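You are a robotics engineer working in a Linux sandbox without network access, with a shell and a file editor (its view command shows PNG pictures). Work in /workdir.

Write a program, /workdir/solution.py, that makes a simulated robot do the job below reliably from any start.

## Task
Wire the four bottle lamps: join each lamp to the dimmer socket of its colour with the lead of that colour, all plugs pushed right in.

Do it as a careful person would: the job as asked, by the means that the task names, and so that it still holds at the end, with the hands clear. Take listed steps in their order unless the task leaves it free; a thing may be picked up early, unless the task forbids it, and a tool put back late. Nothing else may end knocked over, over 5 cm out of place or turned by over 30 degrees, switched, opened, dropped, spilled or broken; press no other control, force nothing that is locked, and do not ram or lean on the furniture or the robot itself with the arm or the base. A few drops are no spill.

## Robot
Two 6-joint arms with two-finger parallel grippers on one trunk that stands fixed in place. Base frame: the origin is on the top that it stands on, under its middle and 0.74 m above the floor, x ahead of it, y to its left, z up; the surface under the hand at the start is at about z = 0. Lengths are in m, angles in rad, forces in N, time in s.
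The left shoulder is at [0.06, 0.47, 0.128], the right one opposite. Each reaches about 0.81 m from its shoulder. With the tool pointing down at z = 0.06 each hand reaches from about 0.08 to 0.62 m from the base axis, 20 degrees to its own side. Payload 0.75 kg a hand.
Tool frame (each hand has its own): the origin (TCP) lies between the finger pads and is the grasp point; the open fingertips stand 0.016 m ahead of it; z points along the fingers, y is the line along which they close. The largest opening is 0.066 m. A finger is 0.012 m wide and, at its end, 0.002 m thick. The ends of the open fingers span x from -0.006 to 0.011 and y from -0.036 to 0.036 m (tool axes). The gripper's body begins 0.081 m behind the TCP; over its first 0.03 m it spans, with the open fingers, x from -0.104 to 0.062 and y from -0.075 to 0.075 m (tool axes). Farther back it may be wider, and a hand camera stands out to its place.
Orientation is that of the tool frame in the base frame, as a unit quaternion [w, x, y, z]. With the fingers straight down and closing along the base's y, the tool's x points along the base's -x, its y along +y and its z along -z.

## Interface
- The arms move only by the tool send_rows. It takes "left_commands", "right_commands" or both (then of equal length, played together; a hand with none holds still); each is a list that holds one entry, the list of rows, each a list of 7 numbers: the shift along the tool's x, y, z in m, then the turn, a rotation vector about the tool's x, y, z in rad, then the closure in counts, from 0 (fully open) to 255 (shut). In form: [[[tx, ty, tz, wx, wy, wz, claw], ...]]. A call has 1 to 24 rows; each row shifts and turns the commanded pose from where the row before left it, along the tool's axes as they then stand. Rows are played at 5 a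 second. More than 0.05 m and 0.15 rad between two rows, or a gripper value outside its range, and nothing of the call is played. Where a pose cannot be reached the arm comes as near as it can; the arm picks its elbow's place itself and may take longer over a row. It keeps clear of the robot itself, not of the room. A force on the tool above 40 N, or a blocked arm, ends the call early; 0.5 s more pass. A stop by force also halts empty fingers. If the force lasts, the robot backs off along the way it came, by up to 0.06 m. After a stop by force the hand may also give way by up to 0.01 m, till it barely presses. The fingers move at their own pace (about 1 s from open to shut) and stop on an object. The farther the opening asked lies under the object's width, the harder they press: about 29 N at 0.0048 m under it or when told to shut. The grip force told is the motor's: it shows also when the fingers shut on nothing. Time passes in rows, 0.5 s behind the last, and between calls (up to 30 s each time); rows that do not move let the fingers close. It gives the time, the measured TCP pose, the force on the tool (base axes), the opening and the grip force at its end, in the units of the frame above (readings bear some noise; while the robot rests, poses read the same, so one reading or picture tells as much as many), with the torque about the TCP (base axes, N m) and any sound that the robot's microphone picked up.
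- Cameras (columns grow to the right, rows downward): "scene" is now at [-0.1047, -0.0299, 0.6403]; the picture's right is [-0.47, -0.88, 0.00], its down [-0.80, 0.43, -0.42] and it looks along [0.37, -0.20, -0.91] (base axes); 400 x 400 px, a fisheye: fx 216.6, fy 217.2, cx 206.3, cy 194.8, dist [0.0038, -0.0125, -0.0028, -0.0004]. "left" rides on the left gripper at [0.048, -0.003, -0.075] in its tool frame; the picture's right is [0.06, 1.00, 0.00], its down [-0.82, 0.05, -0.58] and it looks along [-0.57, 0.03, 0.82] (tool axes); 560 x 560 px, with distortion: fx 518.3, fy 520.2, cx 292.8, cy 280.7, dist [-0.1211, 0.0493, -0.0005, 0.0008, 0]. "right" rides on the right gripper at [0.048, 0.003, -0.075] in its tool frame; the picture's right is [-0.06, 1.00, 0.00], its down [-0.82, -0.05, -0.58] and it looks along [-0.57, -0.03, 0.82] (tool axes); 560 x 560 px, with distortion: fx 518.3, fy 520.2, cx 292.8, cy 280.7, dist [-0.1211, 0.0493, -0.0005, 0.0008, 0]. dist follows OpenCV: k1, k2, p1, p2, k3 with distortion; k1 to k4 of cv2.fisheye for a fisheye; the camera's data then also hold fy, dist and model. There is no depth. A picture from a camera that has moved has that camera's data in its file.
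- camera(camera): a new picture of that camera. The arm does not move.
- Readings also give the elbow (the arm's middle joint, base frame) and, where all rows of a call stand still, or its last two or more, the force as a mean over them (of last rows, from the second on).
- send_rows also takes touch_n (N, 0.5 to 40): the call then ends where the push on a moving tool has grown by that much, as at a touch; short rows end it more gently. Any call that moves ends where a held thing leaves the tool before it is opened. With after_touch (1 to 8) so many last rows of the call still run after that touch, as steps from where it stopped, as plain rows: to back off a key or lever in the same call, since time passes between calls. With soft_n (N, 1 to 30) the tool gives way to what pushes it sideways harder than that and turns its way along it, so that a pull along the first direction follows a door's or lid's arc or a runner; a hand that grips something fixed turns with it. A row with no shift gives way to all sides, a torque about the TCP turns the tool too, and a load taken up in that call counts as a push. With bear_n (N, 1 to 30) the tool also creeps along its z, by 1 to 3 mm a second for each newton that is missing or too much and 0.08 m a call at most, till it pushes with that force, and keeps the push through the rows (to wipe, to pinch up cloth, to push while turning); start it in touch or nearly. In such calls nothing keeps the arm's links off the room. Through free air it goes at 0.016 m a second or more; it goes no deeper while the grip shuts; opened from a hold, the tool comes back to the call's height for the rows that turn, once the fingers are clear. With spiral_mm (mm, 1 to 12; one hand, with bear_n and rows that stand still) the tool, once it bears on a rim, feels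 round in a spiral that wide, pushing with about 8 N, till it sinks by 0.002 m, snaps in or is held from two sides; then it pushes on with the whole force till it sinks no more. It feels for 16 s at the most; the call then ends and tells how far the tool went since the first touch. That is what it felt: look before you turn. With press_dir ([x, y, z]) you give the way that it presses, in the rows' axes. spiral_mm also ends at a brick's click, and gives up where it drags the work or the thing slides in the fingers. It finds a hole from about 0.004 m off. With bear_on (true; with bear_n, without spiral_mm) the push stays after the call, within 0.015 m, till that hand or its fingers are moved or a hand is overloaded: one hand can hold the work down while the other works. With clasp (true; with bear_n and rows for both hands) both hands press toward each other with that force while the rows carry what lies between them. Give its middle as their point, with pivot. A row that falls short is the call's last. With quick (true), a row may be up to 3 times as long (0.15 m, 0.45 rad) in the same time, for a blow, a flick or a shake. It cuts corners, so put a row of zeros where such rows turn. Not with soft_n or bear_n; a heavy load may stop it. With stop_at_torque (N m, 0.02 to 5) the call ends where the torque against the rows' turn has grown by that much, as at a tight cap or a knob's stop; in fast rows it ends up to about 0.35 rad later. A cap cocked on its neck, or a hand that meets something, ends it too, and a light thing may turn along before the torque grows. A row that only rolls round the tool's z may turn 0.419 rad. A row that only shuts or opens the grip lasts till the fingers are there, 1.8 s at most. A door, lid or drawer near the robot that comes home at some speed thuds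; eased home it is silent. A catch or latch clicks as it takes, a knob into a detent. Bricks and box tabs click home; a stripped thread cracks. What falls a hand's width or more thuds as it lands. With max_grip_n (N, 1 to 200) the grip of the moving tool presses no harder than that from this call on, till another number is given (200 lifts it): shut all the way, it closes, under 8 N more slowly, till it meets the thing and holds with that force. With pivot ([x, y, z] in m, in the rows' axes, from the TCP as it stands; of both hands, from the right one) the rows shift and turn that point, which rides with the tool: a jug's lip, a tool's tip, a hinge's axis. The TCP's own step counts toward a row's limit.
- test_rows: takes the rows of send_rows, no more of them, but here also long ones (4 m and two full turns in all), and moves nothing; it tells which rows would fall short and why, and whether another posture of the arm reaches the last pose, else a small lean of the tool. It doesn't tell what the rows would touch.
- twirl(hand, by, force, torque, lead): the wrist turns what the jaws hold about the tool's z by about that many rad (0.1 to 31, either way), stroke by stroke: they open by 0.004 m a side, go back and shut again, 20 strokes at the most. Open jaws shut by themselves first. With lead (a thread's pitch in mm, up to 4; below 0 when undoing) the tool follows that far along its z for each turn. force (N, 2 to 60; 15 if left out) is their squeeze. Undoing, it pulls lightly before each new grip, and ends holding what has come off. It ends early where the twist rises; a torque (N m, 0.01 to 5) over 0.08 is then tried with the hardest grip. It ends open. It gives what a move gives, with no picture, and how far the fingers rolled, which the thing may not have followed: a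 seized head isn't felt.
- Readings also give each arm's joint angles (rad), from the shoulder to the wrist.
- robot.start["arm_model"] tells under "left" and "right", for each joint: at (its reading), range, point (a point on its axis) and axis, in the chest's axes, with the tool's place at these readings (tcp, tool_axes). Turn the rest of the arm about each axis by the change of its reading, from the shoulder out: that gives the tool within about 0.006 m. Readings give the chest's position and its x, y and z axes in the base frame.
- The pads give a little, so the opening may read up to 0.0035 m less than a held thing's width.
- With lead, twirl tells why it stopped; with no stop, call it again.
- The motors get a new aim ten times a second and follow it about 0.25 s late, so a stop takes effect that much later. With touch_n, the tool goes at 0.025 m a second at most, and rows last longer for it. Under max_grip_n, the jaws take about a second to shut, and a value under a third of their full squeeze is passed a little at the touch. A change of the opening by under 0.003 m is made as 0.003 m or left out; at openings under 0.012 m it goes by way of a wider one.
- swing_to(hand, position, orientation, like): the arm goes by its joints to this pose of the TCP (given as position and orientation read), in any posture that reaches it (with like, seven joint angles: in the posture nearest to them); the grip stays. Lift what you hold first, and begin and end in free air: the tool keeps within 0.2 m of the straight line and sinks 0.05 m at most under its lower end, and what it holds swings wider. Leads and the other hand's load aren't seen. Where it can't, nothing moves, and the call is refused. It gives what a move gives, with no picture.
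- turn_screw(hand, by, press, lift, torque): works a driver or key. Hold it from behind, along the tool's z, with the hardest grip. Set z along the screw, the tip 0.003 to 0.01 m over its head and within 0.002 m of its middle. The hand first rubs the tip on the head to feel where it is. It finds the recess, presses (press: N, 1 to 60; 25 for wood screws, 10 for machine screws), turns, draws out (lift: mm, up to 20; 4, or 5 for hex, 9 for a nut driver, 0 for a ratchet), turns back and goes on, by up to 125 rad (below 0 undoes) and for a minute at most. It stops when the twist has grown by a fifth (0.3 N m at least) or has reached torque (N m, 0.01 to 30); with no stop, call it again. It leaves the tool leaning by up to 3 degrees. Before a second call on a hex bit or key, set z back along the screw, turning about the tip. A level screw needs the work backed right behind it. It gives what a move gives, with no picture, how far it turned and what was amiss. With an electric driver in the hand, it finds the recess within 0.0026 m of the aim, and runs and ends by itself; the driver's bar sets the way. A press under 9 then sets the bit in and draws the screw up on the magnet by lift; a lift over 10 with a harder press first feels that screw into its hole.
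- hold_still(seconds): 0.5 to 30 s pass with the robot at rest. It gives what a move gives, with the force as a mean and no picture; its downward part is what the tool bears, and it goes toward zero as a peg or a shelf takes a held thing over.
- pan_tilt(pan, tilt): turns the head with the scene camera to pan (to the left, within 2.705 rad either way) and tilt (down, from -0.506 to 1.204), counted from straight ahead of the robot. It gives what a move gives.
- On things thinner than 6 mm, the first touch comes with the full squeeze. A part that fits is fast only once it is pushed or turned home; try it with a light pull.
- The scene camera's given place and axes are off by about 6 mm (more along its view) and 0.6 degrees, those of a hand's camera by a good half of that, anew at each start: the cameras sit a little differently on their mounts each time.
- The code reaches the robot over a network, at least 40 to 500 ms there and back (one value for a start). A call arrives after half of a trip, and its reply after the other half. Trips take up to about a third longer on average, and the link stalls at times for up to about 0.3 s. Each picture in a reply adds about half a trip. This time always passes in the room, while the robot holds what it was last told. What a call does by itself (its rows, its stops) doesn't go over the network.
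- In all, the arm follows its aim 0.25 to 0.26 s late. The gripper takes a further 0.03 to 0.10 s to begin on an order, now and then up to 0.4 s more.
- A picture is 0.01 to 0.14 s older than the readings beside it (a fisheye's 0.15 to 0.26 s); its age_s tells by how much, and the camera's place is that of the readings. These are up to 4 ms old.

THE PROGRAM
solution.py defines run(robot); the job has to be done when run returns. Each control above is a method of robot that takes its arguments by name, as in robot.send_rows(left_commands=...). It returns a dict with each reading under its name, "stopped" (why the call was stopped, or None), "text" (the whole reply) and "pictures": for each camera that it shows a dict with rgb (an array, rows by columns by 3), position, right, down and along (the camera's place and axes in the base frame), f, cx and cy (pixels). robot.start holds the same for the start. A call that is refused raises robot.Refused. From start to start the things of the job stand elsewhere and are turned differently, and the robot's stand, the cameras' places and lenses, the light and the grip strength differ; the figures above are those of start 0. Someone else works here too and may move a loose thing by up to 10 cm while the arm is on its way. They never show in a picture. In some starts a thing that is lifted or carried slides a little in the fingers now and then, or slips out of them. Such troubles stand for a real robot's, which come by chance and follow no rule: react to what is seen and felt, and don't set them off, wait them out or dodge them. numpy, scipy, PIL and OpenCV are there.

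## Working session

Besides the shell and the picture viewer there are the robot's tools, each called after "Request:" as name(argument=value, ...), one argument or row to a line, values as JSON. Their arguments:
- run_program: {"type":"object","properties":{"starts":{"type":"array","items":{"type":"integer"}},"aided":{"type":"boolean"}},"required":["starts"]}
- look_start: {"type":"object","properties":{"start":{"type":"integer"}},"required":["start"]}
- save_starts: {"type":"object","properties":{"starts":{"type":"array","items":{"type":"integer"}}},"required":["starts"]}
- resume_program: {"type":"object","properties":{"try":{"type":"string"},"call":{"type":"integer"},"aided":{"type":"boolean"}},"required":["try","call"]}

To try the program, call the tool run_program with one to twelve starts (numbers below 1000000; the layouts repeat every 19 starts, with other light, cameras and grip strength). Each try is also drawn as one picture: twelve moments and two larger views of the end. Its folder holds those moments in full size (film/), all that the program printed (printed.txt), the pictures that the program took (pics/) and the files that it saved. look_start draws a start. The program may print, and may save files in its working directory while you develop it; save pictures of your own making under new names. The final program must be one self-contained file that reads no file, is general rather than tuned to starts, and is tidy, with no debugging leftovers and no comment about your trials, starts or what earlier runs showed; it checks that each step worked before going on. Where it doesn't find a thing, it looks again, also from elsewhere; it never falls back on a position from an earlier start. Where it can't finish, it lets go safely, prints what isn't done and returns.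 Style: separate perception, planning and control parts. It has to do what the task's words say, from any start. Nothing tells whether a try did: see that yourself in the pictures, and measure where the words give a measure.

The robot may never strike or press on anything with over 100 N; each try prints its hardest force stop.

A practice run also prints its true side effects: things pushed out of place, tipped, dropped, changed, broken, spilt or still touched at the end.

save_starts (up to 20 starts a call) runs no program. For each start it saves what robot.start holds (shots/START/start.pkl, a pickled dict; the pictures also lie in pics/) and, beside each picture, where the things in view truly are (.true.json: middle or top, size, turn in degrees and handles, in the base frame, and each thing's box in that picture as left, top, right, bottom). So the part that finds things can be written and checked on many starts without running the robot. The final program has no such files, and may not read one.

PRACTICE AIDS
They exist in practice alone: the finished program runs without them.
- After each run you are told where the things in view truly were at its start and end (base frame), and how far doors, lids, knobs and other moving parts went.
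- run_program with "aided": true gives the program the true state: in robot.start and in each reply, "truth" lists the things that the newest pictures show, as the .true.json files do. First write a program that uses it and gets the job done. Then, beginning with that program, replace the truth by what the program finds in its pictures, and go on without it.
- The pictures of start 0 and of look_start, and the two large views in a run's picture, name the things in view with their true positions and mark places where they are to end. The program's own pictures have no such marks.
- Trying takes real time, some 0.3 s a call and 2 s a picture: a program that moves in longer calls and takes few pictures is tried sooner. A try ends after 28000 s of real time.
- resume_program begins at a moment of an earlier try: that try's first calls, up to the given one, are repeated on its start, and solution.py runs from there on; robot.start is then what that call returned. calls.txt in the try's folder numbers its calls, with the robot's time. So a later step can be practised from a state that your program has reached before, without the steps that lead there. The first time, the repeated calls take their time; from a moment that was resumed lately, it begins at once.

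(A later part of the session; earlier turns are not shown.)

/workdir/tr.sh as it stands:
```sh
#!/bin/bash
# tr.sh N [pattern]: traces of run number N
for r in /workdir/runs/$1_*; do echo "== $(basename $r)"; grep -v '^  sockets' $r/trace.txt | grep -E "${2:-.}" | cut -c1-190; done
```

Request:
run_program(
  starts=[19,20,21,22,23,24,25,26],
)

```text
start 19: the program ran to its end; ended at 620 s after 489 calls; force stops 0; side effects: none; picture: runs/016_start19/film.png
truly, at the start (base frame, m): pink lead middle [0.188, -0.016, 0.003]; yellow lead middle [0.223, -0.23, 0.004]; yellow plug middle [0.322, -0.27, 0.006], turned -75.0 degrees; blue lead middle [0.189, -0.156, 0.003]; blue plug middle [0.278, -0.227, 0.006], turned -103.0 degrees; green lead middle [0.262, -0.385, 0.003]; green plug middle [0.362, -0.331, 0.006], turned -87.0 degrees; green plug middle [0.367, -0.426, 0.006], turned -87.0 degrees; sorter base middle [0.315, 0.39, 0.051], turned -90.0 degrees; coin sorter leaflet middle [0.584, 0.39, 0.133], turned -90.0 degrees; green coin tube middle [0.208, 0.498, 0.035], turned 90.0 degrees; purple coin tube middle [0.208, 0.444, 0.035], turned 90.0 degrees; pink coin tube middle [0.208, 0.39, 0.035], turned 90.0 degrees; tube holder middle [0.208, 0.39, 0.007], turned -90.0 degrees; blue coin tube middle [0.208, 0.336, 0.035], turned 90.0 degrees; yellow coin tube middle [0.208, 0.282, 0.035], turned 90.0 degrees
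truly, at the end (base frame, m): pink lead middle [0.315, -0.089, 0.021]; pink plug middle [0.407, -0.192, 0.032], turned -90.0 degrees; yellow lead middle [0.305, -0.116, 0.017]; yellow plug middle [0.407, -0.075, 0.032], turned -90.0 degrees; yellow plug middle [0.407, -0.156, 0.032], turned -90.0 degrees; blue lead middle [0.304, -0.306, 0.018]; blue plug middle [0.406, -0.264, 0.032], turned -90.0 degrees; blue plug middle [0.406, -0.345, 0.033], turned -90.0 degrees; green lead middle [0.316, -0.331, 0.017]; green plug middle [0.407, -0.228, 0.032], turned -90.0 degrees; sorter base middle [0.315, 0.39, 0.051], turned -90.0 degrees; coin sorter leaflet middle [0.584, 0.39, 0.133], turned -90.0 degrees; green coin tube middle [0.208, 0.498, 0.035], turned 90.0 degrees; purple coin tube middle [0.208, 0.444, 0.035], turned 90.0 degrees; pink coin tube middle [0.208, 0.39, 0.035], turned 90.0 degrees; tube holder middle [0.208, 0.39, 0.007], turned -90.0 degrees
All four lamps are wired to the dimmer.

start 20: the program ran to its end; ended at 469 s after 420 calls; force stops 0; side effects: none; picture: runs/016_start20/film.png
truly, at the start (base frame, m): pink lead middle [0.168, -0.032, 0.003]; yellow lead middle [0.275, -0.045, 0.003]; blue lead middle [0.215, -0.235, 0.003]; blue plug middle [0.313, -0.177, 0.006], turned -84.0 degrees; blue plug middle [0.322, -0.273, 0.006], turned -84.0 degrees; green lead middle [0.237, -0.365, 0.003]; green plug middle [0.351, -0.357, 0.006], turned -111.0 degrees; green plug middle [0.316, -0.446, 0.006], turned -111.0 degrees; coin sorter leaflet middle [0.584, 0.44, 0.133], turned -90.0 degrees; sorter base middle [0.315, 0.44, 0.051], turned -90.0 degrees; pink coin tube middle [0.208, 0.44, 0.035], turned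 90.0 degrees; purple coin tube middle [0.208, 0.494, 0.035], turned 90.0 degrees; green coin tube middle [0.208, 0.548, 0.035], turned 90.0 degrees; blue coin tube middle [0.208, 0.386, 0.035], turned 90.0 degrees; tube holder middle [0.208, 0.44, 0.007], turned -90.0 degrees; yellow coin tube middle [0.208, 0.332, 0.035], turned 90.0 degrees
truly, at the end (base frame, m): pink lead middle [0.315, -0.039, 0.021]; pink plug middle [0.407, -0.142, 0.032], turned -90.0 degrees; yellow lead middle [0.305, -0.063, 0.016]; yellow plug middle [0.407, -0.025, 0.032], turned -90.0 degrees; yellow plug middle [0.407, -0.106, 0.032], turned -90.0 degrees; blue lead middle [0.305, -0.253, 0.017]; blue plug middle [0.407, -0.214, 0.032], turned -91.0 degrees; blue plug middle [0.407, -0.295, 0.033], turned -90.0 degrees; green lead middle [0.314, -0.279, 0.022]; green plug middle [0.407, -0.178, 0.032], turned -90.0 degrees; coin sorter leaflet middle [0.584, 0.44, 0.133], turned -90.0 degrees; sorter base middle [0.315, 0.44, 0.051], turned -90.0 degrees; pink coin tube middle [0.208, 0.44, 0.035], turned 90.0 degrees; purple coin tube middle [0.208, 0.494, 0.035], turned 90.0 degrees; green coin tube middle [0.208, 0.548, 0.035], turned 90.0 degrees; blue coin tube middle [0.208, 0.386, 0.035], turned 90.0 degrees
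All four lamps are wired to the dimmer.

start 21: the program ran to its end; ended at 592 s after 522 calls; force stops 0; side effects: none; picture: runs/016_start21/film.png
truly, at the start (base frame, m): pink lead middle [0.239, 0.023, 0.003]; pink plug middle [0.353, 0.037, 0.006], turned -108.0 degrees; yellow lead middle [0.228, -0.211, 0.004]; blue lead middle [0.233, -0.261, 0.003]; blue plug middle [0.333, -0.315, 0.006], turned -94.0 degrees; green lead middle [0.286, -0.513, 0.003]; green plug middle [0.374, -0.44, 0.006], turned -76.0 degrees; green plug middle [0.398, -0.533, 0.006], turned -76.0 degrees; sorter base middle [0.315, 0.39, 0.051], turned -90.0 degrees; coin sorter leaflet middle [0.584, 0.39, 0.133], turned -90.0 degrees; green coin tube middle [0.208, 0.498, 0.035], turned 90.0 degrees; purple coin tube middle [0.208, 0.444, 0.035], turned 90.0 degrees; pink coin tube middle [0.208, 0.39, 0.035], turned 90.0 degrees; tube holder middle [0.208, 0.39, 0.007], turned -90.0 degrees; blue coin tube middle [0.208, 0.336, 0.035], turned 90.0 degrees; yellow coin tube middle [0.208, 0.282, 0.035], turned 90.0 degrees
truly, at the end (base frame, m): pink lead middle [0.315, -0.088, 0.019]; pink plug middle [0.407, -0.192, 0.032], turned -90.0 degrees; yellow lead middle [0.305, -0.113, 0.016]; yellow plug middle [0.407, -0.075, 0.032], turned -90.0 degrees; yellow plug middle [0.407, -0.156, 0.032], turned -90.0 degrees; blue lead middle [0.305, -0.307, 0.017]; blue plug middle [0.407, -0.264, 0.033], turned -91.0 degrees; blue plug middle [0.406, -0.345, 0.032], turned -90.0 degrees; green lead middle [0.315, -0.33, 0.019]; green plug middle [0.407, -0.228, 0.032], turned -90.0 degrees; sorter base middle [0.315, 0.39, 0.051], turned -90.0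 degrees; coin sorter leaflet middle [0.584, 0.39, 0.133], turned -90.0 degrees; green coin tube middle [0.208, 0.498, 0.035], turned 90.0 degrees; purple coin tube middle [0.208, 0.444, 0.035], turned 90.0 degrees; pink coin tube middle [0.208, 0.39, 0.035], turned 90.0 degrees; tube holder middle [0.208, 0.39, 0.007], turned -90.0 degrees
All four lamps are wired to the dimmer.

start 22: the program ran to its end; ended at 691 s after 554 calls; force stops 0; side effects: none; picture: runs/016_start22/film.png
truly, at the start (base frame, m): pink lead middle [0.185, -0.023, 0.003]; yellow lead middle [0.198, -0.143, 0.004]; blue lead middle [0.27, -0.198, 0.003]; blue plug middle [0.37, -0.253, 0.006], turned -94.0 degrees; green lead middle [0.316, -0.359, 0.003]; green plug middle [0.428, -0.339, 0.006], turned -105.0 degrees; green plug middle [0.403, -0.432, 0.006], turned -105.0 degrees; sorter base middle [0.315, 0.44, 0.051], turned -90.0 degrees; coin sorter leaflet middle [0.584, 0.44, 0.133], turned -90.0 degrees; pink coin tube middle [0.208, 0.44, 0.035], turned 90.0 degrees; purple coin tube middle [0.208, 0.494, 0.035], turned 90.0 degrees; green coin tube middle [0.208, 0.548, 0.035], turned 90.0 degrees; blue coin tube middle [0.208, 0.386, 0.035], turned 90.0 degrees; tube holder middle [0.208, 0.44, 0.007], turned -90.0 degrees; yellow coin tube middle [0.208, 0.332, 0.035], turned 90.0 degrees; bottle-top hopper middle [0.235, 0.225, 0.028], turned 90.0 degrees
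truly, at the end (base frame, m): pink lead middle [0.315, -0.039, 0.021]; pink plug middle [0.407, -0.142, 0.033], turned -90.0 degrees; yellow lead middle [0.305, -0.066, 0.016]; yellow plug middle [0.407, -0.025, 0.032], turned -90.0 degrees; yellow plug middle [0.407, -0.106, 0.032], turned -90.0 degrees; blue lead middle [0.305, -0.249, 0.016]; blue plug middle [0.407, -0.214, 0.032], turned -90.0 degrees; blue plug middle [0.407, -0.295, 0.033], turned -91.0 degrees; green lead middle [0.315, -0.281, 0.02]; green plug middle [0.407, -0.178, 0.032], turned -90.0 degrees; sorter base middle [0.315, 0.44, 0.051], turned -90.0 degrees; coin sorter leaflet middle [0.584, 0.44, 0.133], turned -90.0 degrees; pink coin tube middle [0.208, 0.44, 0.035], turned 90.0 degrees; purple coin tube middle [0.208, 0.494, 0.035], turned 90.0 degrees; green coin tube middle [0.208, 0.548, 0.035], turned 90.0 degrees; blue coin tube middle [0.208, 0.386, 0.035], turned 90.0 degrees
All four lamps are wired to the dimmer.

start 23: the program ran to its end; ended at 649 s after 579 calls; force stops 0; side effects: none; picture: runs/016_start23/film.png
truly, at the start (base frame, m): pink lead middle [0.209, -0.062, 0.003]; pink plug middle [0.266, 0.036, 0.006], turned -55.0 degrees; yellow lead middle [0.227, -0.205, 0.003]; blue lead middle [0.268, -0.4, 0.003]; blue plug middle [0.345, -0.323, 0.006], turned -73.0 degrees; blue plug middle [0.386, -0.41, 0.006], turned -71.0 degrees; green lead middle [0.259, -0.422, 0.004]; green plug middle [0.363, -0.364, 0.006], turned -83.0 degrees; green plug middle [0.36, -0.459, 0.006], turned -81.0 degrees; sorter base middle [0.315, 0.39, 0.051], turned -90.0 degrees; coin sorter leaflet middle [0.584, 0.39, 0.133], turned -90.0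 degrees; green coin tube middle [0.208, 0.498, 0.035], turned 90.0 degrees; purple coin tube middle [0.208, 0.444, 0.035], turned 90.0 degrees; pink coin tube middle [0.208, 0.39, 0.035], turned 90.0 degrees; tube holder middle [0.208, 0.39, 0.007], turned -90.0 degrees; blue coin tube middle [0.208, 0.336, 0.035], turned 90.0 degrees
truly, at the end (base frame, m): pink lead middle [0.315, -0.089, 0.02]; pink plug middle [0.407, -0.192, 0.032], turned -90.0 degrees; yellow lead middle [0.305, -0.114, 0.016]; yellow plug middle [0.407, -0.075, 0.032], turned -90.0 degrees; yellow plug middle [0.407, -0.156, 0.032], turned -90.0 degrees; blue lead middle [0.304, -0.307, 0.017]; blue plug middle [0.406, -0.264, 0.032], turned -89.0 degrees; blue plug middle [0.406, -0.345, 0.032], turned -89.0 degrees; green lead middle [0.314, -0.33, 0.022]; green plug middle [0.406, -0.228, 0.033], turned -90.0 degrees; sorter base middle [0.315, 0.39, 0.051], turned -90.0 degrees; coin sorter leaflet middle [0.584, 0.39, 0.133], turned -90.0 degrees; green coin tube middle [0.208, 0.498, 0.035], turned 90.0 degrees; purple coin tube middle [0.208, 0.444, 0.035], turned 90.0 degrees; pink coin tube middle [0.208, 0.39, 0.035], turned 90.0 degrees; tube holder middle [0.208, 0.39, 0.007], turned -90.0 degrees
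setback: the grip on the blue lead is 15.2 mm wide
All four lamps are wired to the dimmer.

start 24: the program ran to its end; ended at 598 s after 540 calls; force stops 0; side effects: none; picture: runs/016_start24/film.png
truly, at the start (base frame, m): pink lead middle [0.207, -0.083, 0.004]; pink plug middle [0.307, -0.137, 0.006], turned -93.0 degrees; yellow lead middle [0.234, -0.128, 0.003]; yellow plug middle [0.344, -0.1, 0.006], turned -101.0 degrees; yellow plug middle [0.327, -0.194, 0.006], turned -101.0 degrees; blue lead middle [0.271, -0.283, 0.003]; blue plug middle [0.373, -0.231, 0.006], turned -88.0 degrees; blue plug middle [0.376, -0.327, 0.006], turned -88.0 degrees; green lead middle [0.263, -0.414, 0.003]; green plug middle [0.377, -0.414, 0.006], turned -115.0 degrees; green plug middle [0.336, -0.501, 0.006], turned -115.0 degrees; sorter base middle [0.315, 0.39, 0.051], turned -90.0 degrees; coin sorter leaflet middle [0.584, 0.39, 0.133], turned -90.0 degrees; green coin tube middle [0.208, 0.498, 0.035], turned 90.0 degrees; purple coin tube middle [0.208, 0.444, 0.035], turned 90.0 degrees; pink coin tube middle [0.208, 0.39, 0.035], turned 90.0 degrees
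truly, at the end (base frame, m): pink lead middle [0.314, -0.087, 0.019]; pink plug middle [0.406, -0.192, 0.032], turned -91.0 degrees; yellow lead middle [0.305, -0.119, 0.015]; yellow plug middle [0.407, -0.075, 0.032], turned -91.0 degrees; yellow plug middle [0.407, -0.156, 0.032], turned -90.0 degrees; blue lead middle [0.305, -0.305, 0.017]; blue plug middle [0.407, -0.264, 0.032], turned -90.0 degrees; blue plug middle [0.406, -0.345, 0.032], turned -91.0 degrees; green lead middle [0.314, -0.33, 0.022]; green plug middle [0.406, -0.228, 0.032], turned -90.0 degrees; sorter base middle [0.315, 0.39, 0.051], turned -90.0 degrees; coin sorter leaflet middle [0.584, 0.39, 0.133], turned -90.0 degrees; green coin tube middle [0.208, 0.498, 0.035], turned 90.0 degrees; purple coin tube middle [0.208, 0.444, 0.035], turned 90.0 degrees; pink coin tube middle [0.208, 0.39, 0.035], turned 90.0 degrees; tube holder middle [0.208, 0.39, 0.007], turned -90.0 degrees
setback: the pink plug sits too badly in the fingers for its lamp
All four lamps are wired to the dimmer.

start 25: the program ran to its end; ended at 494 s after 459 calls; force stops 0; side effects: none; picture: runs/016_start25/film.png
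truly, at the start (base frame, m): pink lead middle [0.234, -0.107, 0.004]; yellow lead middle [0.242, -0.086, 0.003]; blue lead middle [0.237, -0.261, 0.003]; green lead middle [0.207, -0.324, 0.004]; sorter base middle [0.315, 0.39, 0.051], turned -90.0 degrees; coin sorter leaflet middle [0.584, 0.39, 0.133], turned -90.0 degrees; green coin tube middle [0.208, 0.498, 0.035], turned 90.0 degrees; purple coin tube middle [0.208, 0.444, 0.035], turned 90.0 degrees; pink coin tube middle [0.208, 0.39, 0.035], turned 90.0 degrees; tube holder middle [0.208, 0.39, 0.007], turned -90.0 degrees; blue coin tube middle [0.208, 0.336, 0.035], turned 90.0 degrees; yellow coin tube middle [0.208, 0.282, 0.035], turned 90.0 degrees; bottle-top hopper middle [0.235, 0.175, 0.028], turned 90.0 degrees
truly, at the end (base frame, m): pink lead middle [0.315, -0.088, 0.019]; pink plug middle [0.407, -0.192, 0.032], turned -91.0 degrees; yellow lead middle [0.305, -0.118, 0.015]; yellow plug middle [0.407, -0.075, 0.032], turned -89.0 degrees; yellow plug middle [0.407, -0.156, 0.032], turned -90.0 degrees; blue lead middle [0.305, -0.3, 0.017]; blue plug middle [0.406, -0.263, 0.033], turned -91.0 degrees; blue plug middle [0.407, -0.345, 0.033], turned -90.0 degrees; green lead middle [0.314, -0.331, 0.022]; green plug middle [0.407, -0.228, 0.033], turned -90.0 degrees; sorter base middle [0.315, 0.39, 0.051], turned -90.0 degrees; coin sorter leaflet middle [0.584, 0.39, 0.133], turned -90.0 degrees; green coin tube middle [0.208, 0.498, 0.035], turned 90.0 degrees; purple coin tube middle [0.208, 0.444, 0.035], turned 90.0 degrees; pink coin tube middle [0.208, 0.39, 0.035], turned 90.0 degrees; tube holder middle [0.208, 0.39, 0.007], turned -90.0 degrees
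All four lamps are wired to the dimmer.

start 26: the program ran to its end; ended at 468 s after 423 calls; force stops 0; side effects: none; picture: runs/016_start26/film.png
truly, at the start (base frame, m): pink lead middle [0.232, 0.091, 0.004]; yellow lead middle [0.278, -0.008, 0.003]; blue lead middle [0.275, -0.286, 0.003]; blue plug middle [0.336, -0.19, 0.006], turned -57.0 degrees; blue plug middle [0.388, -0.271, 0.006], turned -58.0 degrees; green lead middle [0.244, -0.345, 0.004]; green plug middle [0.311, -0.253, 0.006], turned -59.0 degrees; green plug middle [0.357, -0.336, 0.006], turned -62.0 degrees; coin sorter leaflet middle [0.584, 0.44, 0.133], turned -90.0 degrees; sorter base middle [0.315, 0.44, 0.051], turned -90.0 degrees; pink coin tube middle [0.208, 0.44, 0.035], turned 90.0 degrees; purple coin tube middle [0.208, 0.494, 0.035], turned 90.0 degrees; green coin tube middle [0.208, 0.548, 0.035], turned 90.0 degrees; blue coin tube middle [0.208, 0.386, 0.035], turned 90.0 degrees; tube holder middle [0.208, 0.44, 0.007], turned -90.0 degrees; yellow coin tube middle [0.208, 0.332, 0.035], turned 90.0 degrees
truly, at the end (base frame, m): pink lead middle [0.315, -0.036, 0.017]; pink plug middle [0.407, -0.141, 0.032], turned -92.0 degrees; yellow lead middle [0.315, -0.043, 0.016]; yellow plug middle [0.407, -0.025, 0.032], turned -91.0 degrees; yellow plug middle [0.407, -0.106, 0.032], turned -90.0 degrees; blue lead middle [0.305, -0.253, 0.016]; blue plug middle [0.407, -0.214, 0.032], turned -90.0 degrees; blue plug middle [0.407, -0.295, 0.032], turned -90.0 degrees; green lead middle [0.314, -0.281, 0.021]; green plug middle [0.406, -0.178, 0.033], turned -90.0 degrees; coin sorter leaflet middle [0.584, 0.44, 0.133],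 turned -90.0 degrees; sorter base middle [0.315, 0.44, 0.051], turned -90.0 degrees; pink coin tube middle [0.208, 0.44, 0.035], turned 90.0 degrees; purple coin tube middle [0.208, 0.494, 0.035], turned 90.0 degrees; green coin tube middle [0.208, 0.548, 0.035], turned 90.0 degrees; blue coin tube middle [0.208, 0.386, 0.035], turned 90.0 degrees
All four lamps are wired to the dimmer.
```

```bash
cd /workdir && ./tr.sh 016 'MOVE|setback|gave|FAIL|DRAW|None|NO STEP|cpu|not done|Error|ARM|sockets 8' | cut -c1-220 | head -150
```

```text
== 016_start19
  STEP blue lamp MOVE run 0.04 open 18 tilt 15 flip 0 cost 0.00 turn 0 [0. 0.] [ 242.9 -214.5] -> [ 249.  -191.2]
  STEP blue dimmer MOVE run 0.07 open 18 tilt 15 flip 0 cost 0.00 turn 0 [0. 0.] [ 266.6 -187.8] -> [ 247.7 -292.1]
[487] sockets 8 g:-0.7 b:0.3 b:-0.4 p:0.4 y:-0.5 g:-0.3 p:-0.7 y:-0.6 []
cpu 59 s; sounds []
== 016_start20
[418] sockets 8 g:-0.3 g:-0.9 b:-1.1 b:-0.9 p:0.1 y:-0.4 y:-0.4 p:0.2 []
cpu 49 s; sounds []
== 016_start21
  STEP pink dimmer MOVE run 0.04 open 18 tilt 15 flip 0 cost 0.00 turn 0 [0. 0.] [297.  -60.6] -> [ 296.3 -118.9]
  STEP blue dimmer MOVE run 0.08 open 18 tilt 15 flip 0 cost 0.00 turn 0 [0. 0.] [ 272.9 -253.1] -> [ 202.9 -195.7]
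  STEP blue dimmer MOVE run 0.04 open 18 tilt 15 flip 0 cost 0.00 turn 0 [0. 0.] [ 233.  -200.5] -> [ 239.2 -227.6]
[520] sockets 8 g:-0.5 b:0.4 p:-0.6 g:0.1 b:-0.4 y:-0.5 y:-0.1 p:-0.2 []
cpu 64 s; sounds []
== 016_start22
  STEP pink lamp MOVE run 0.00 open 26 tilt 15 flip 0 cost 0.00 turn 0 [-2.  0.] [296.9   2.3] -> [350.2  26.7]
  STEP green dimmer MOVE run 0.06 open 25 tilt 30 flip 0 cost 0.32 turn -24 [0. 0.] [ 363.2 -324.9] -> [ 284.8 -293.4]
  STEP pink dimmer MOVE run 0.08 open 18 tilt 15 flip 1 cost 0.00 turn 0 [0. 0.] [215.8 -49.4] -> [ 141.7 -180. ]
  STEP pink lamp MOVE run 0.04 open 15 tilt 15 flip 1 cost 0.00 turn 0 [0.  1.5] [258.5 -21.7] -> [277.1  18. ]
[552] sockets 8 g:-0.2 b:-0.9 p:-0.6 y:-0.8 g:-0.4 b:-0.4 y:-0.2 p:-0.1 []
cpu 74 s; sounds []
== 016_start23
  STEP pink dimmer MOVE run 0.14 open 18 tilt 15 flip 0 cost 0.00 turn 0 [0. 0.] [ 210.2 -123.2] -> [ 235.2 -271.3]
  STEP blue lamp MOVE run 0.24 open 18 tilt -15 flip 1 cost 0.08 turn 0 [0. 0.] [ 210.7 -390.2] -> [ 133.5 -318.8]
  STEP green dimmer MOVE run 0.08 open 18 tilt 15 flip 0 cost 0.00 turn 0 [0. 0.] [ 291.5 -359.3] -> [ 221.4 -301.4]
[383] setback: the grip on the blue lead is 15.2 mm wide
  STEP green dimmer MOVE run 0.08 open 18 tilt 0 flip 0 cost 0.04 turn 0 [0. 0.] [ 216.3 -363.3] -> [ 241.2 -494.8]
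[577] sockets 8 g:-0.2 b:-0.1 p:0.9 y:-0.5 g:0.4 b:0.3 y:0.7 p:-0.2 []
cpu 75 s; sounds []
== 016_start24
  STEP yellow dimmer MOVE run 0.09 open 18 tilt 15 flip 0 cost 0.00 turn 0 [0. 0.] [ 248.  -179.6] -> [228.6 -76. ]
  [365] push FAIL roll 0 [-2.3  0.2  0.3] -> [ 4.2 -0.1 -2.4] 8 10 16 21 22 23 26
[371] setback: the pink plug sits too badly in the fingers for its lamp
[538] sockets 8 g:-1.5 b:0.3 b:-0.6 y:0.0 g:1.4 y:0.6 p:1.3 p:2.4 []
cpu 61 s; sounds []
== 016_start25
  STEP yellow dimmer MOVE run 0.10 open 17 tilt 15 flip 0 cost 0.00 turn 0 [0.  0.5] [ 244.1 -164. ] -> [264.2 -44.8]
[457] sockets 8 g:-0.2 b:-0.6 p:-0.6 y:-1.0 g:-1.1 b:-0.9 p:-0.7 y:-0.9 []
cpu 55 s; sounds []
== 016_start26
  STEP pink dimmer MOVE run 0.06 open 18 tilt 15 flip 1 cost 0.00 turn 0 [0. 0.] [248.5   4. ] -> [288.7 -69.8]
[421] sockets 8 g:-0.1 b:0.6 p:0.6 y:-0.6 g:-1.1 b:-0.1 p:-0.3 y:-0.1 []
cpu 49 s; sounds []
```

```bash
cd /workdir && wc -l src/*.py && cat src/e_task.py
```

```text
   225 src/a_geometry.py
   610 src/b_perception.py
   520 src/c_planning.py
   128 src/d_control.py
    26 src/dev.py
   356 src/e_task.py
    79 src/spy.py
     8 src/weak.py
    69 src/x1.py
    25 src/x2.py
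    37 src/x3.py
  2083 total

class Job:
    """The skills that the job is made of, and their order."""

    MOST_STEPS = 24
    ATTEMPTS = ((0, 0, 25), (0, 0, 28), (0, -0.002, 28),        # aim aside and up (m), hardest push (N)
                (0, 0.002, 28), (0.002, 0, 31), (-0.002, 0, 31))

    def __init__(self, robot):
        self.robot = robot
        self.arm = self.room = self.row = self.fingers = None
        self.sockets, self.tried = {}, []
        self.plugged = {}       # socket -> how many pops had been heard when its plug snapped in
        self.retreat = None     # where to lay down what the hand holds

    # ---- moving and looking

    def go(self, goal, held=None, pace=0.03):
        arm = self.arm
        fingers = finger_points(max(arm.opening, arm.width), held)
        found = route(arm.body, self.room, arm.q, goal, fingers)
        if found is None:
            raise Setback("there is no free way")
        arm.move(*found[0], pace=pace)

    def look_at(self, target, distance, tilts, turn=0, roll=0):
        """Pictures of a place given in the row's axes: one, or none if no viewpoint is in reach."""
        arm = self.arm
        arm.opening = FULL_OPENING
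        target = apply(self.row.frame, target)
        for tool in islice(viewpoints(arm.body, self.room, target, distance, tilts, turn, roll), 3):
            try:
                self.go(tool)
                if arm.width < FULL_OPENING - 0.002:
                    arm.set_fingers(FULL_OPENING)
                return [arm.look()]
            except Setback:
                continue
        return []

    def sweep(self, beyond, count):
        """Places along the row, beginning at the end that the hand is nearer to."""
        places = np.linspace(self.row.ends[0] - beyond, self.row.ends[1] + beyond, count)
        return places[::-1] if within(self.row.frame, self.arm.tool[:3, 3])[1] > 0 else places

    # ---- finding the sockets

    def find_row(self):
        """Find the lamps roughly with the head camera and choose the nearer arm."""
        robot = self.robot
        pan, tilt = robot.start["head pan, tilt"]
        picture = robot.start["pictures"]["scene"]
        for turn in (0.0, -0.5, 0.5):
            if find_lamps(picture) is None:
                robot.pan_tilt(pan=pan + turn, tilt=tilt - 0.15)
                picture = robot.camera(camera="scene")["pictures"]["scene"]
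        lamps = find_lamps(picture)
        if lamps is None:
            raise Setback("the lamps are not to be seen")
        self.arm = Arm(robot, "left" if lamps[:, 1].mean() > 0 else "right")
        self.arm.chain.side_room = max(find_table_side(picture, self.arm.chain.points[0]) - 0.022, 0.115)
        self.set_row(lamps, 0.02)

    def set_row(self, lamps, doubt):
        foot = self.arm.chain.points[0]
        self.row = Row(lamps, foot)
        self.room = Room(self.row, foot, doubt)

    def calibrate(self):
        """Look at the sockets from far and near till all are placed."""
        arm = self.arm
        calibration, views = Calibration(arm.body, arm.lens), []

        def take_in(new_views, doubt):
            views.extend(new_views)
            for view in new_views:
                calibration.note_sockets(view)
            if len(calibration.sightings) < 6:
                return np.inf
            self.fingers, calibration.fingertips = find_fingers(views) or (None, None)
            miss = calibration.update()
            arm.body = calibration.body
            lamps = [place for name, place in calibration.places.items() if name[1] == "lamp"]
            if len(lamps) == len(COLOURS):
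                self.set_row(np.array(lamps), doubt)
            return miss

        for again in range(3):
            take_in([view for y in self.sweep(0.04 * again - 0.04, 4 + again)
                     for view in self.look_at((-0.07, y, 0), 0.36, (0, 10, 20))], 0.01)
            ways = zip(self.sweep(-0.05, 6), (20, -10, 15, -15, 0, 10), (0, -12, 12, -8, 12, -6))
            miss = take_in([view for y, turn, roll in ways for view in
                            self.look_at((-0.02, y, 0.03), 0.22 + 0.03 * again, (35, 28, 20), turn, roll)], 0.01)
            if miss < 1.0 and len(calibration.sockets()) == 2 * len(COLOURS) and self.fingers is not None:
                break
        else:
            raise Setback("the sockets could not all be placed")
        for view in views:
            view.camera = arm.body.camera(view.joints)
            calibration.note_plugs(view, self.row)
        take_in([], 0.0)
        self.sockets = calibration.sockets()

    # ---- looking at the leads

    def survey(self, back=0.0):
        """Pictures of the table and the sockets; back looks nearer to the robot."""
        views = [view for y in self.sweep(0.07, 6)
                 for view in self.look_at((-0.125 - back, y, 0), 0.34, (-12, -22, 0, 12, 24))]
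        if not views:
            raise Setback("the table is not to be seen")
        return views

    def socket_state(self, name, views):
        """'empty', 'in', 'hanging', or None where the pictures do not tell."""
        if any(name in view.sockets for view in views):
            return "empty"
        out = standing_out(views, name[0], self.row.seated(self.sockets[name]))
        return None if out is None else "in" if out < 0.005 else "hanging"

    def check_sockets(self, views):
        """Keep as plugged only what still looks so, looking closer where in
        doubt.  Gives the sockets that hold a plug which has not snapped in."""
        states = {name: self.socket_state(name, views) for name in self.sockets}
        for name, pops in list(self.plugged.items()):
            if states[name] in (None, "hanging"):
                place = within(self.row.frame, self.sockets[name]) - [0.02, 0, 0]
                states[name] = self.socket_state(name, self.look_at(place, 0.24, (0, 10, 20)))
            if states[name] == "empty" or states[name] != "in" and self.arm.heard("pop") > pops:
                del self.plugged[name]
        return [name for name, state in states.items() if state in ("in", "hanging") and name not in self.plugged]

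    def plan(self, views):
        """Map the table, find the loose plugs and choose the next step."""
        seated = {colour: [self.row.seated(self.sockets[name]) for name in self.plugged if name[0] == colour]
                  for colour in COLOURS}
        table = Table(views, self.row, self.fingers, seated)
        self.room.update(table, sum(seated.values(), []))
        plugs = {colour: loose_plugs(views, self.row, colour, table, seated[colour]) for colour in COLOURS}
        return Planner(self.arm.body, self.arm.q, self.room, self.sockets, self.plugged, plugs, self.tried).next_step()

    # ---- handling a lead

    def look_again(self, grip):
        """The frame of the plug or cord, as the hand that hovers over it sees it."""
        end, view = grip.end, self.arm.look()
        frame = refind_cord(grip.frame, end.colour, view) if grip.run else refind_plug(end.plug, view)
        if frame is None:
            raise Setback("the %s lead is not where it was" % end.colour)
        return frame

    def take(self, grip):
        """Close the fingers on a plug or a cord."""
        arm, colour = self.arm, grip.end.colour
        arm.set_fingers(grip.opening)
        self.go(shifted(grip.tool, CARRY * UP))
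        arm.move(shifted(grip.tool, HOVER * UP), pace=0.012)
        grip.frame = self.look_again(grip)
        tool = grip.tool
        if not self.room.admits(tool, finger_points(grip.opening), 0.001):
            raise Setback("the %s lead lies too near to something" % colour)
        above = shifted(tool, 0.014 * UP)
        arm.move(above, pace=0.008)
        arm.settle(above, PAD, 0.0015)
        arm.move(tool, pace=0.006, learn=False)
        for _ in range(2):
            miss = arm.miss(tool, PAD)
            if np.linalg.norm(miss[:2]) > 0.002 or miss[2] < -0.001:
                arm.follow([arm.joints_for(shifted(tool, 0.5 * miss * UP))], learn=False)
        if arm.force[2] > 7:        # the fingertips bear on the table
            arm.relax()
        self.retreat = tool
        arm.set_fingers(0.0)
        low, high = CORD_GRIP if grip.run else PLUG_GRIP
        if not low < arm.width < high:
            raise Setback("the grip on the %s lead is %.1f mm wide" % (colour, 1000 * arm.width))

    def release(self, opening):
        """Open the fingers a little and draw them off, upward in their own plane."""
        arm = self.arm
        arm.set_fingers(opening)
        self.retreat = None
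        across = arm.tool[:3, 1]
        for away in (0.012, 0.0, -0.01):
            shift = CARRY * UP - away * self.row.inward
            goal = shifted(arm.tool, shift - (shift @ across) * across)
            if trace(arm.body, arm.q, steps(arm.tool, goal, 0.02, 0.1)):
                arm.move(goal, pace=0.012)
                return

    def shift(self, step):
        self.take(step.grip)
        self.arm.move(*step.way, pace=0.012, learn=False)
        self.release(step.grip.opening)

    def socket_for(self, name, held):
        socket = approach(self.arm.body, self.room, self.sockets[name], held)
        if socket is None:
            raise Setback("the %s plug sits too badly in the fingers for its %s" % name)
        return socket

    def pick_up(self, grip):
        """Lift a plug off the table; gives its frame in the tool's axes."""
        self.take(grip)
        held = grip.held(self.arm.tool)
        self.arm.move(shifted(self.arm.tool, CARRY * UP), pace=0.012)
        return held

    def draw_out(self, name):
        """Take a plug out of the socket that it hangs in; gives its frame in the tool's axes."""
        arm, lying = self.arm, level(PLUG_RADIUS * UP, 0.0)
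        held = np.linalg.inv(gripping(shifted(lying, (-0.001, 0, 0)), np.radians(40))) @ lying
        socket = self.socket_for(name, held)
        tool = presenting(socket, held, -0.003)
        arm.set_fingers(RELEASE)
        self.go(shifted(tool, 0.035 * socket[:3, 2]))
        arm.move(tool, pace=0.006)
        arm.settle(tool, PAD, 0.002)
        arm.set_fingers(0.0)
        if not PLUG_GRIP[0] < arm.width < PLUG_GRIP[1]:
            raise Setback("the %s plug is not in the %s" % name)
        self.retreat = gripping(level((socket[:3, 3] - 0.09 * self.row.inward) * [1, 1, 0], self.row.yaw), 0.3)
        self.draw_back(socket, held)
        return held

    def inspect(self, colour, socket, held):
        """The plug's frame in the tool's axes, as the camera sees it.  Where it
        seems to have moved, it is looked at against other ground as well."""
        arm, sights = self.arm, []
        for back in (0.0, 0.03):
            self.go(shifted(inspecting(socket, held), back * (0.5 * UP - self.row.inward)), held, pace=0.012)
            plug = find_held_plug(arm.look(), colour, arm.tool @ held) if arm.width > PLUG_GRIP[0] else None
            if plug:
                sights.append((plug.quality, np.linalg.inv(arm.tool) @ plug.frame))
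                if np.linalg.norm(sights[-1][1][:3, 3] - held[:3, 3]) < 0.002:
                    return sights[-1][1]
        if not sights:
            raise Setback("the %s plug does not show between the fingers" % colour)
        return max(sights, key=lambda sight: sight[0])[1]

    def plug_in(self, name, held):
        """See how the plug sits in the fingers, and push it into its socket."""
        arm = self.arm
        socket = self.socket_for(name, held)
        self.go(shifted(inspecting(socket, held), 0.02 * UP), held, pace=0.02)
        for aside, up, most in self.ATTEMPTS:
            held = self.inspect(name[0], socket, held)
            socket = self.socket_for(name, held)
            if self.insert(socket @ pose(place=(0, aside, up)), held, most):
                self.plugged[name] = arm.heard("pop")
                self.release(RELEASE)
                return
        raise Setback("the %s plug does not go into the %s" % name)

    def insert(self, socket, held, most):
        """Bring the pin to the socket and push it home; failing that, draw back."""
        arm = self.arm
        self.go(presenting(socket, held, 0.02), held, pace=0.01)
        for gap in (0.013, 0.007, 0.002):
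            arm.follow([arm.joints_for(presenting(socket, held, gap))])
        arm.settle(presenting(socket, held, 0.001), apply(held, PIN_TIP), 0.002)
        if self.push_home(socket, held, most):
            return True
        self.draw_back(socket, held)
        return False

    def depth(self, socket, held):
        return within(socket, apply(self.arm.tool @ held, PIN_TIP))[0]

    def push_home(self, socket, held, most):
        """Push straight and ever harder till the plug snaps in.  Gives up where
        the pin stands on the socket's face or the plug slides in the fingers."""
        arm = self.arm
        snaps = arm.heard("snap")
        arm.push(presenting(socket, held, -0.0015), self.row.inward, 0)
        for force in (6, 11, 15, *range(19, most + 1, 3)):
            depth = self.depth(socket, held)
            missed = force > 22 and depth < 0.4 * PIN_LENGTH
            if arm.heard("snap") > snaps or missed or depth > PIN_LENGTH + 0.002 or np.linalg.norm(arm.force) > 35:
                break
            arm.push(presenting(socket, held, -depth - 0.0005), self.row.inward, force)
        arm.relax()
        return arm.heard("snap") > snaps

    def draw_back(self, socket, held):
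        """Draw the pin straight out of the socket."""
        arm, depth = self.arm, self.depth(socket, held)
        for back in (0.003, 0.007, 0.012, 0.02):
            arm.follow([arm.joints_for(presenting(socket, held, back - depth))], learn=back > 0.01)

    def let_go(self):
        """Lay down whatever the hand holds, and lift the hand off the table."""
        arm = self.arm
        try:
            if self.retreat is not None and arm.width > 0.001 and np.linalg.norm(arm.miss(self.retreat, PAD)) > 0.008:
                if within(self.row.frame, arm.tool[:3, 3])[0] > -0.06:
                    arm.move(shifted(arm.tool, -0.025 * self.row.inward), pace=0.005, learn=False)
                self.go(shifted(self.retreat, CARRY * UP), pace=0.02)
                arm.move(shifted(self.retreat, 0.003 * UP), pace=0.01, learn=False)
        except Setback:
            arm.relax()
        if arm.tool[2, 3] < 0.09 or arm.opening < RELEASE:
            self.release(max(arm.opening, RELEASE))

    # ---- the whole job

    def work(self):
        self.find_row()
        self.calibrate()
        idle = 0
        for _ in range(self.MOST_STEPS):
            try:
                views = self.survey(0.04 * (idle % 3))
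                hanging_in = self.check_sockets(views)
                if len(self.plugged) == len(self.sockets):
                    return
                if hanging_in:
                    self.plug_in(hanging_in[0], self.draw_out(hanging_in[0]))
                    continue
                step = self.plan(views)
                idle = 0 if step else idle + 1
                if idle > 5:
                    return
                if step is None:
                    self.tried.clear()
                    continue
                self.tried.append(step.grip)
                if step.way:
                    self.shift(step)
                else:
                    self.plug_in(step.grip.end.socket, self.pick_up(step.grip))
                    self.tried.pop()
            except Setback as setback:
                print("setback:", setback)
                self.let_go()

    def finish(self):
        """Raise the hand clear of everything and say what is left undone."""
        if self.arm is not None:
            self.let_go()
            self.arm.opening = FULL_OPENING
            self.go(tool_pose(apply(self.row.frame, (-0.2, 0, 0.26)), self.row.yaw, 0.0))


def run(robot):
    job = Job(robot)
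    for part in (job.work, job.finish):
        try:
            part()
        except Setback as setback:
            print("gave up:", setback)
    missing = [name for name in product(COLOURS, ("lamp", "dimmer")) if name not in job.plugged]
    for colour, socket in missing:
        print("not done: the %s plug is not in its %s socket" % (colour, socket))
    if not missing:
        print("All four lamps are wired to the dimmer.")
```

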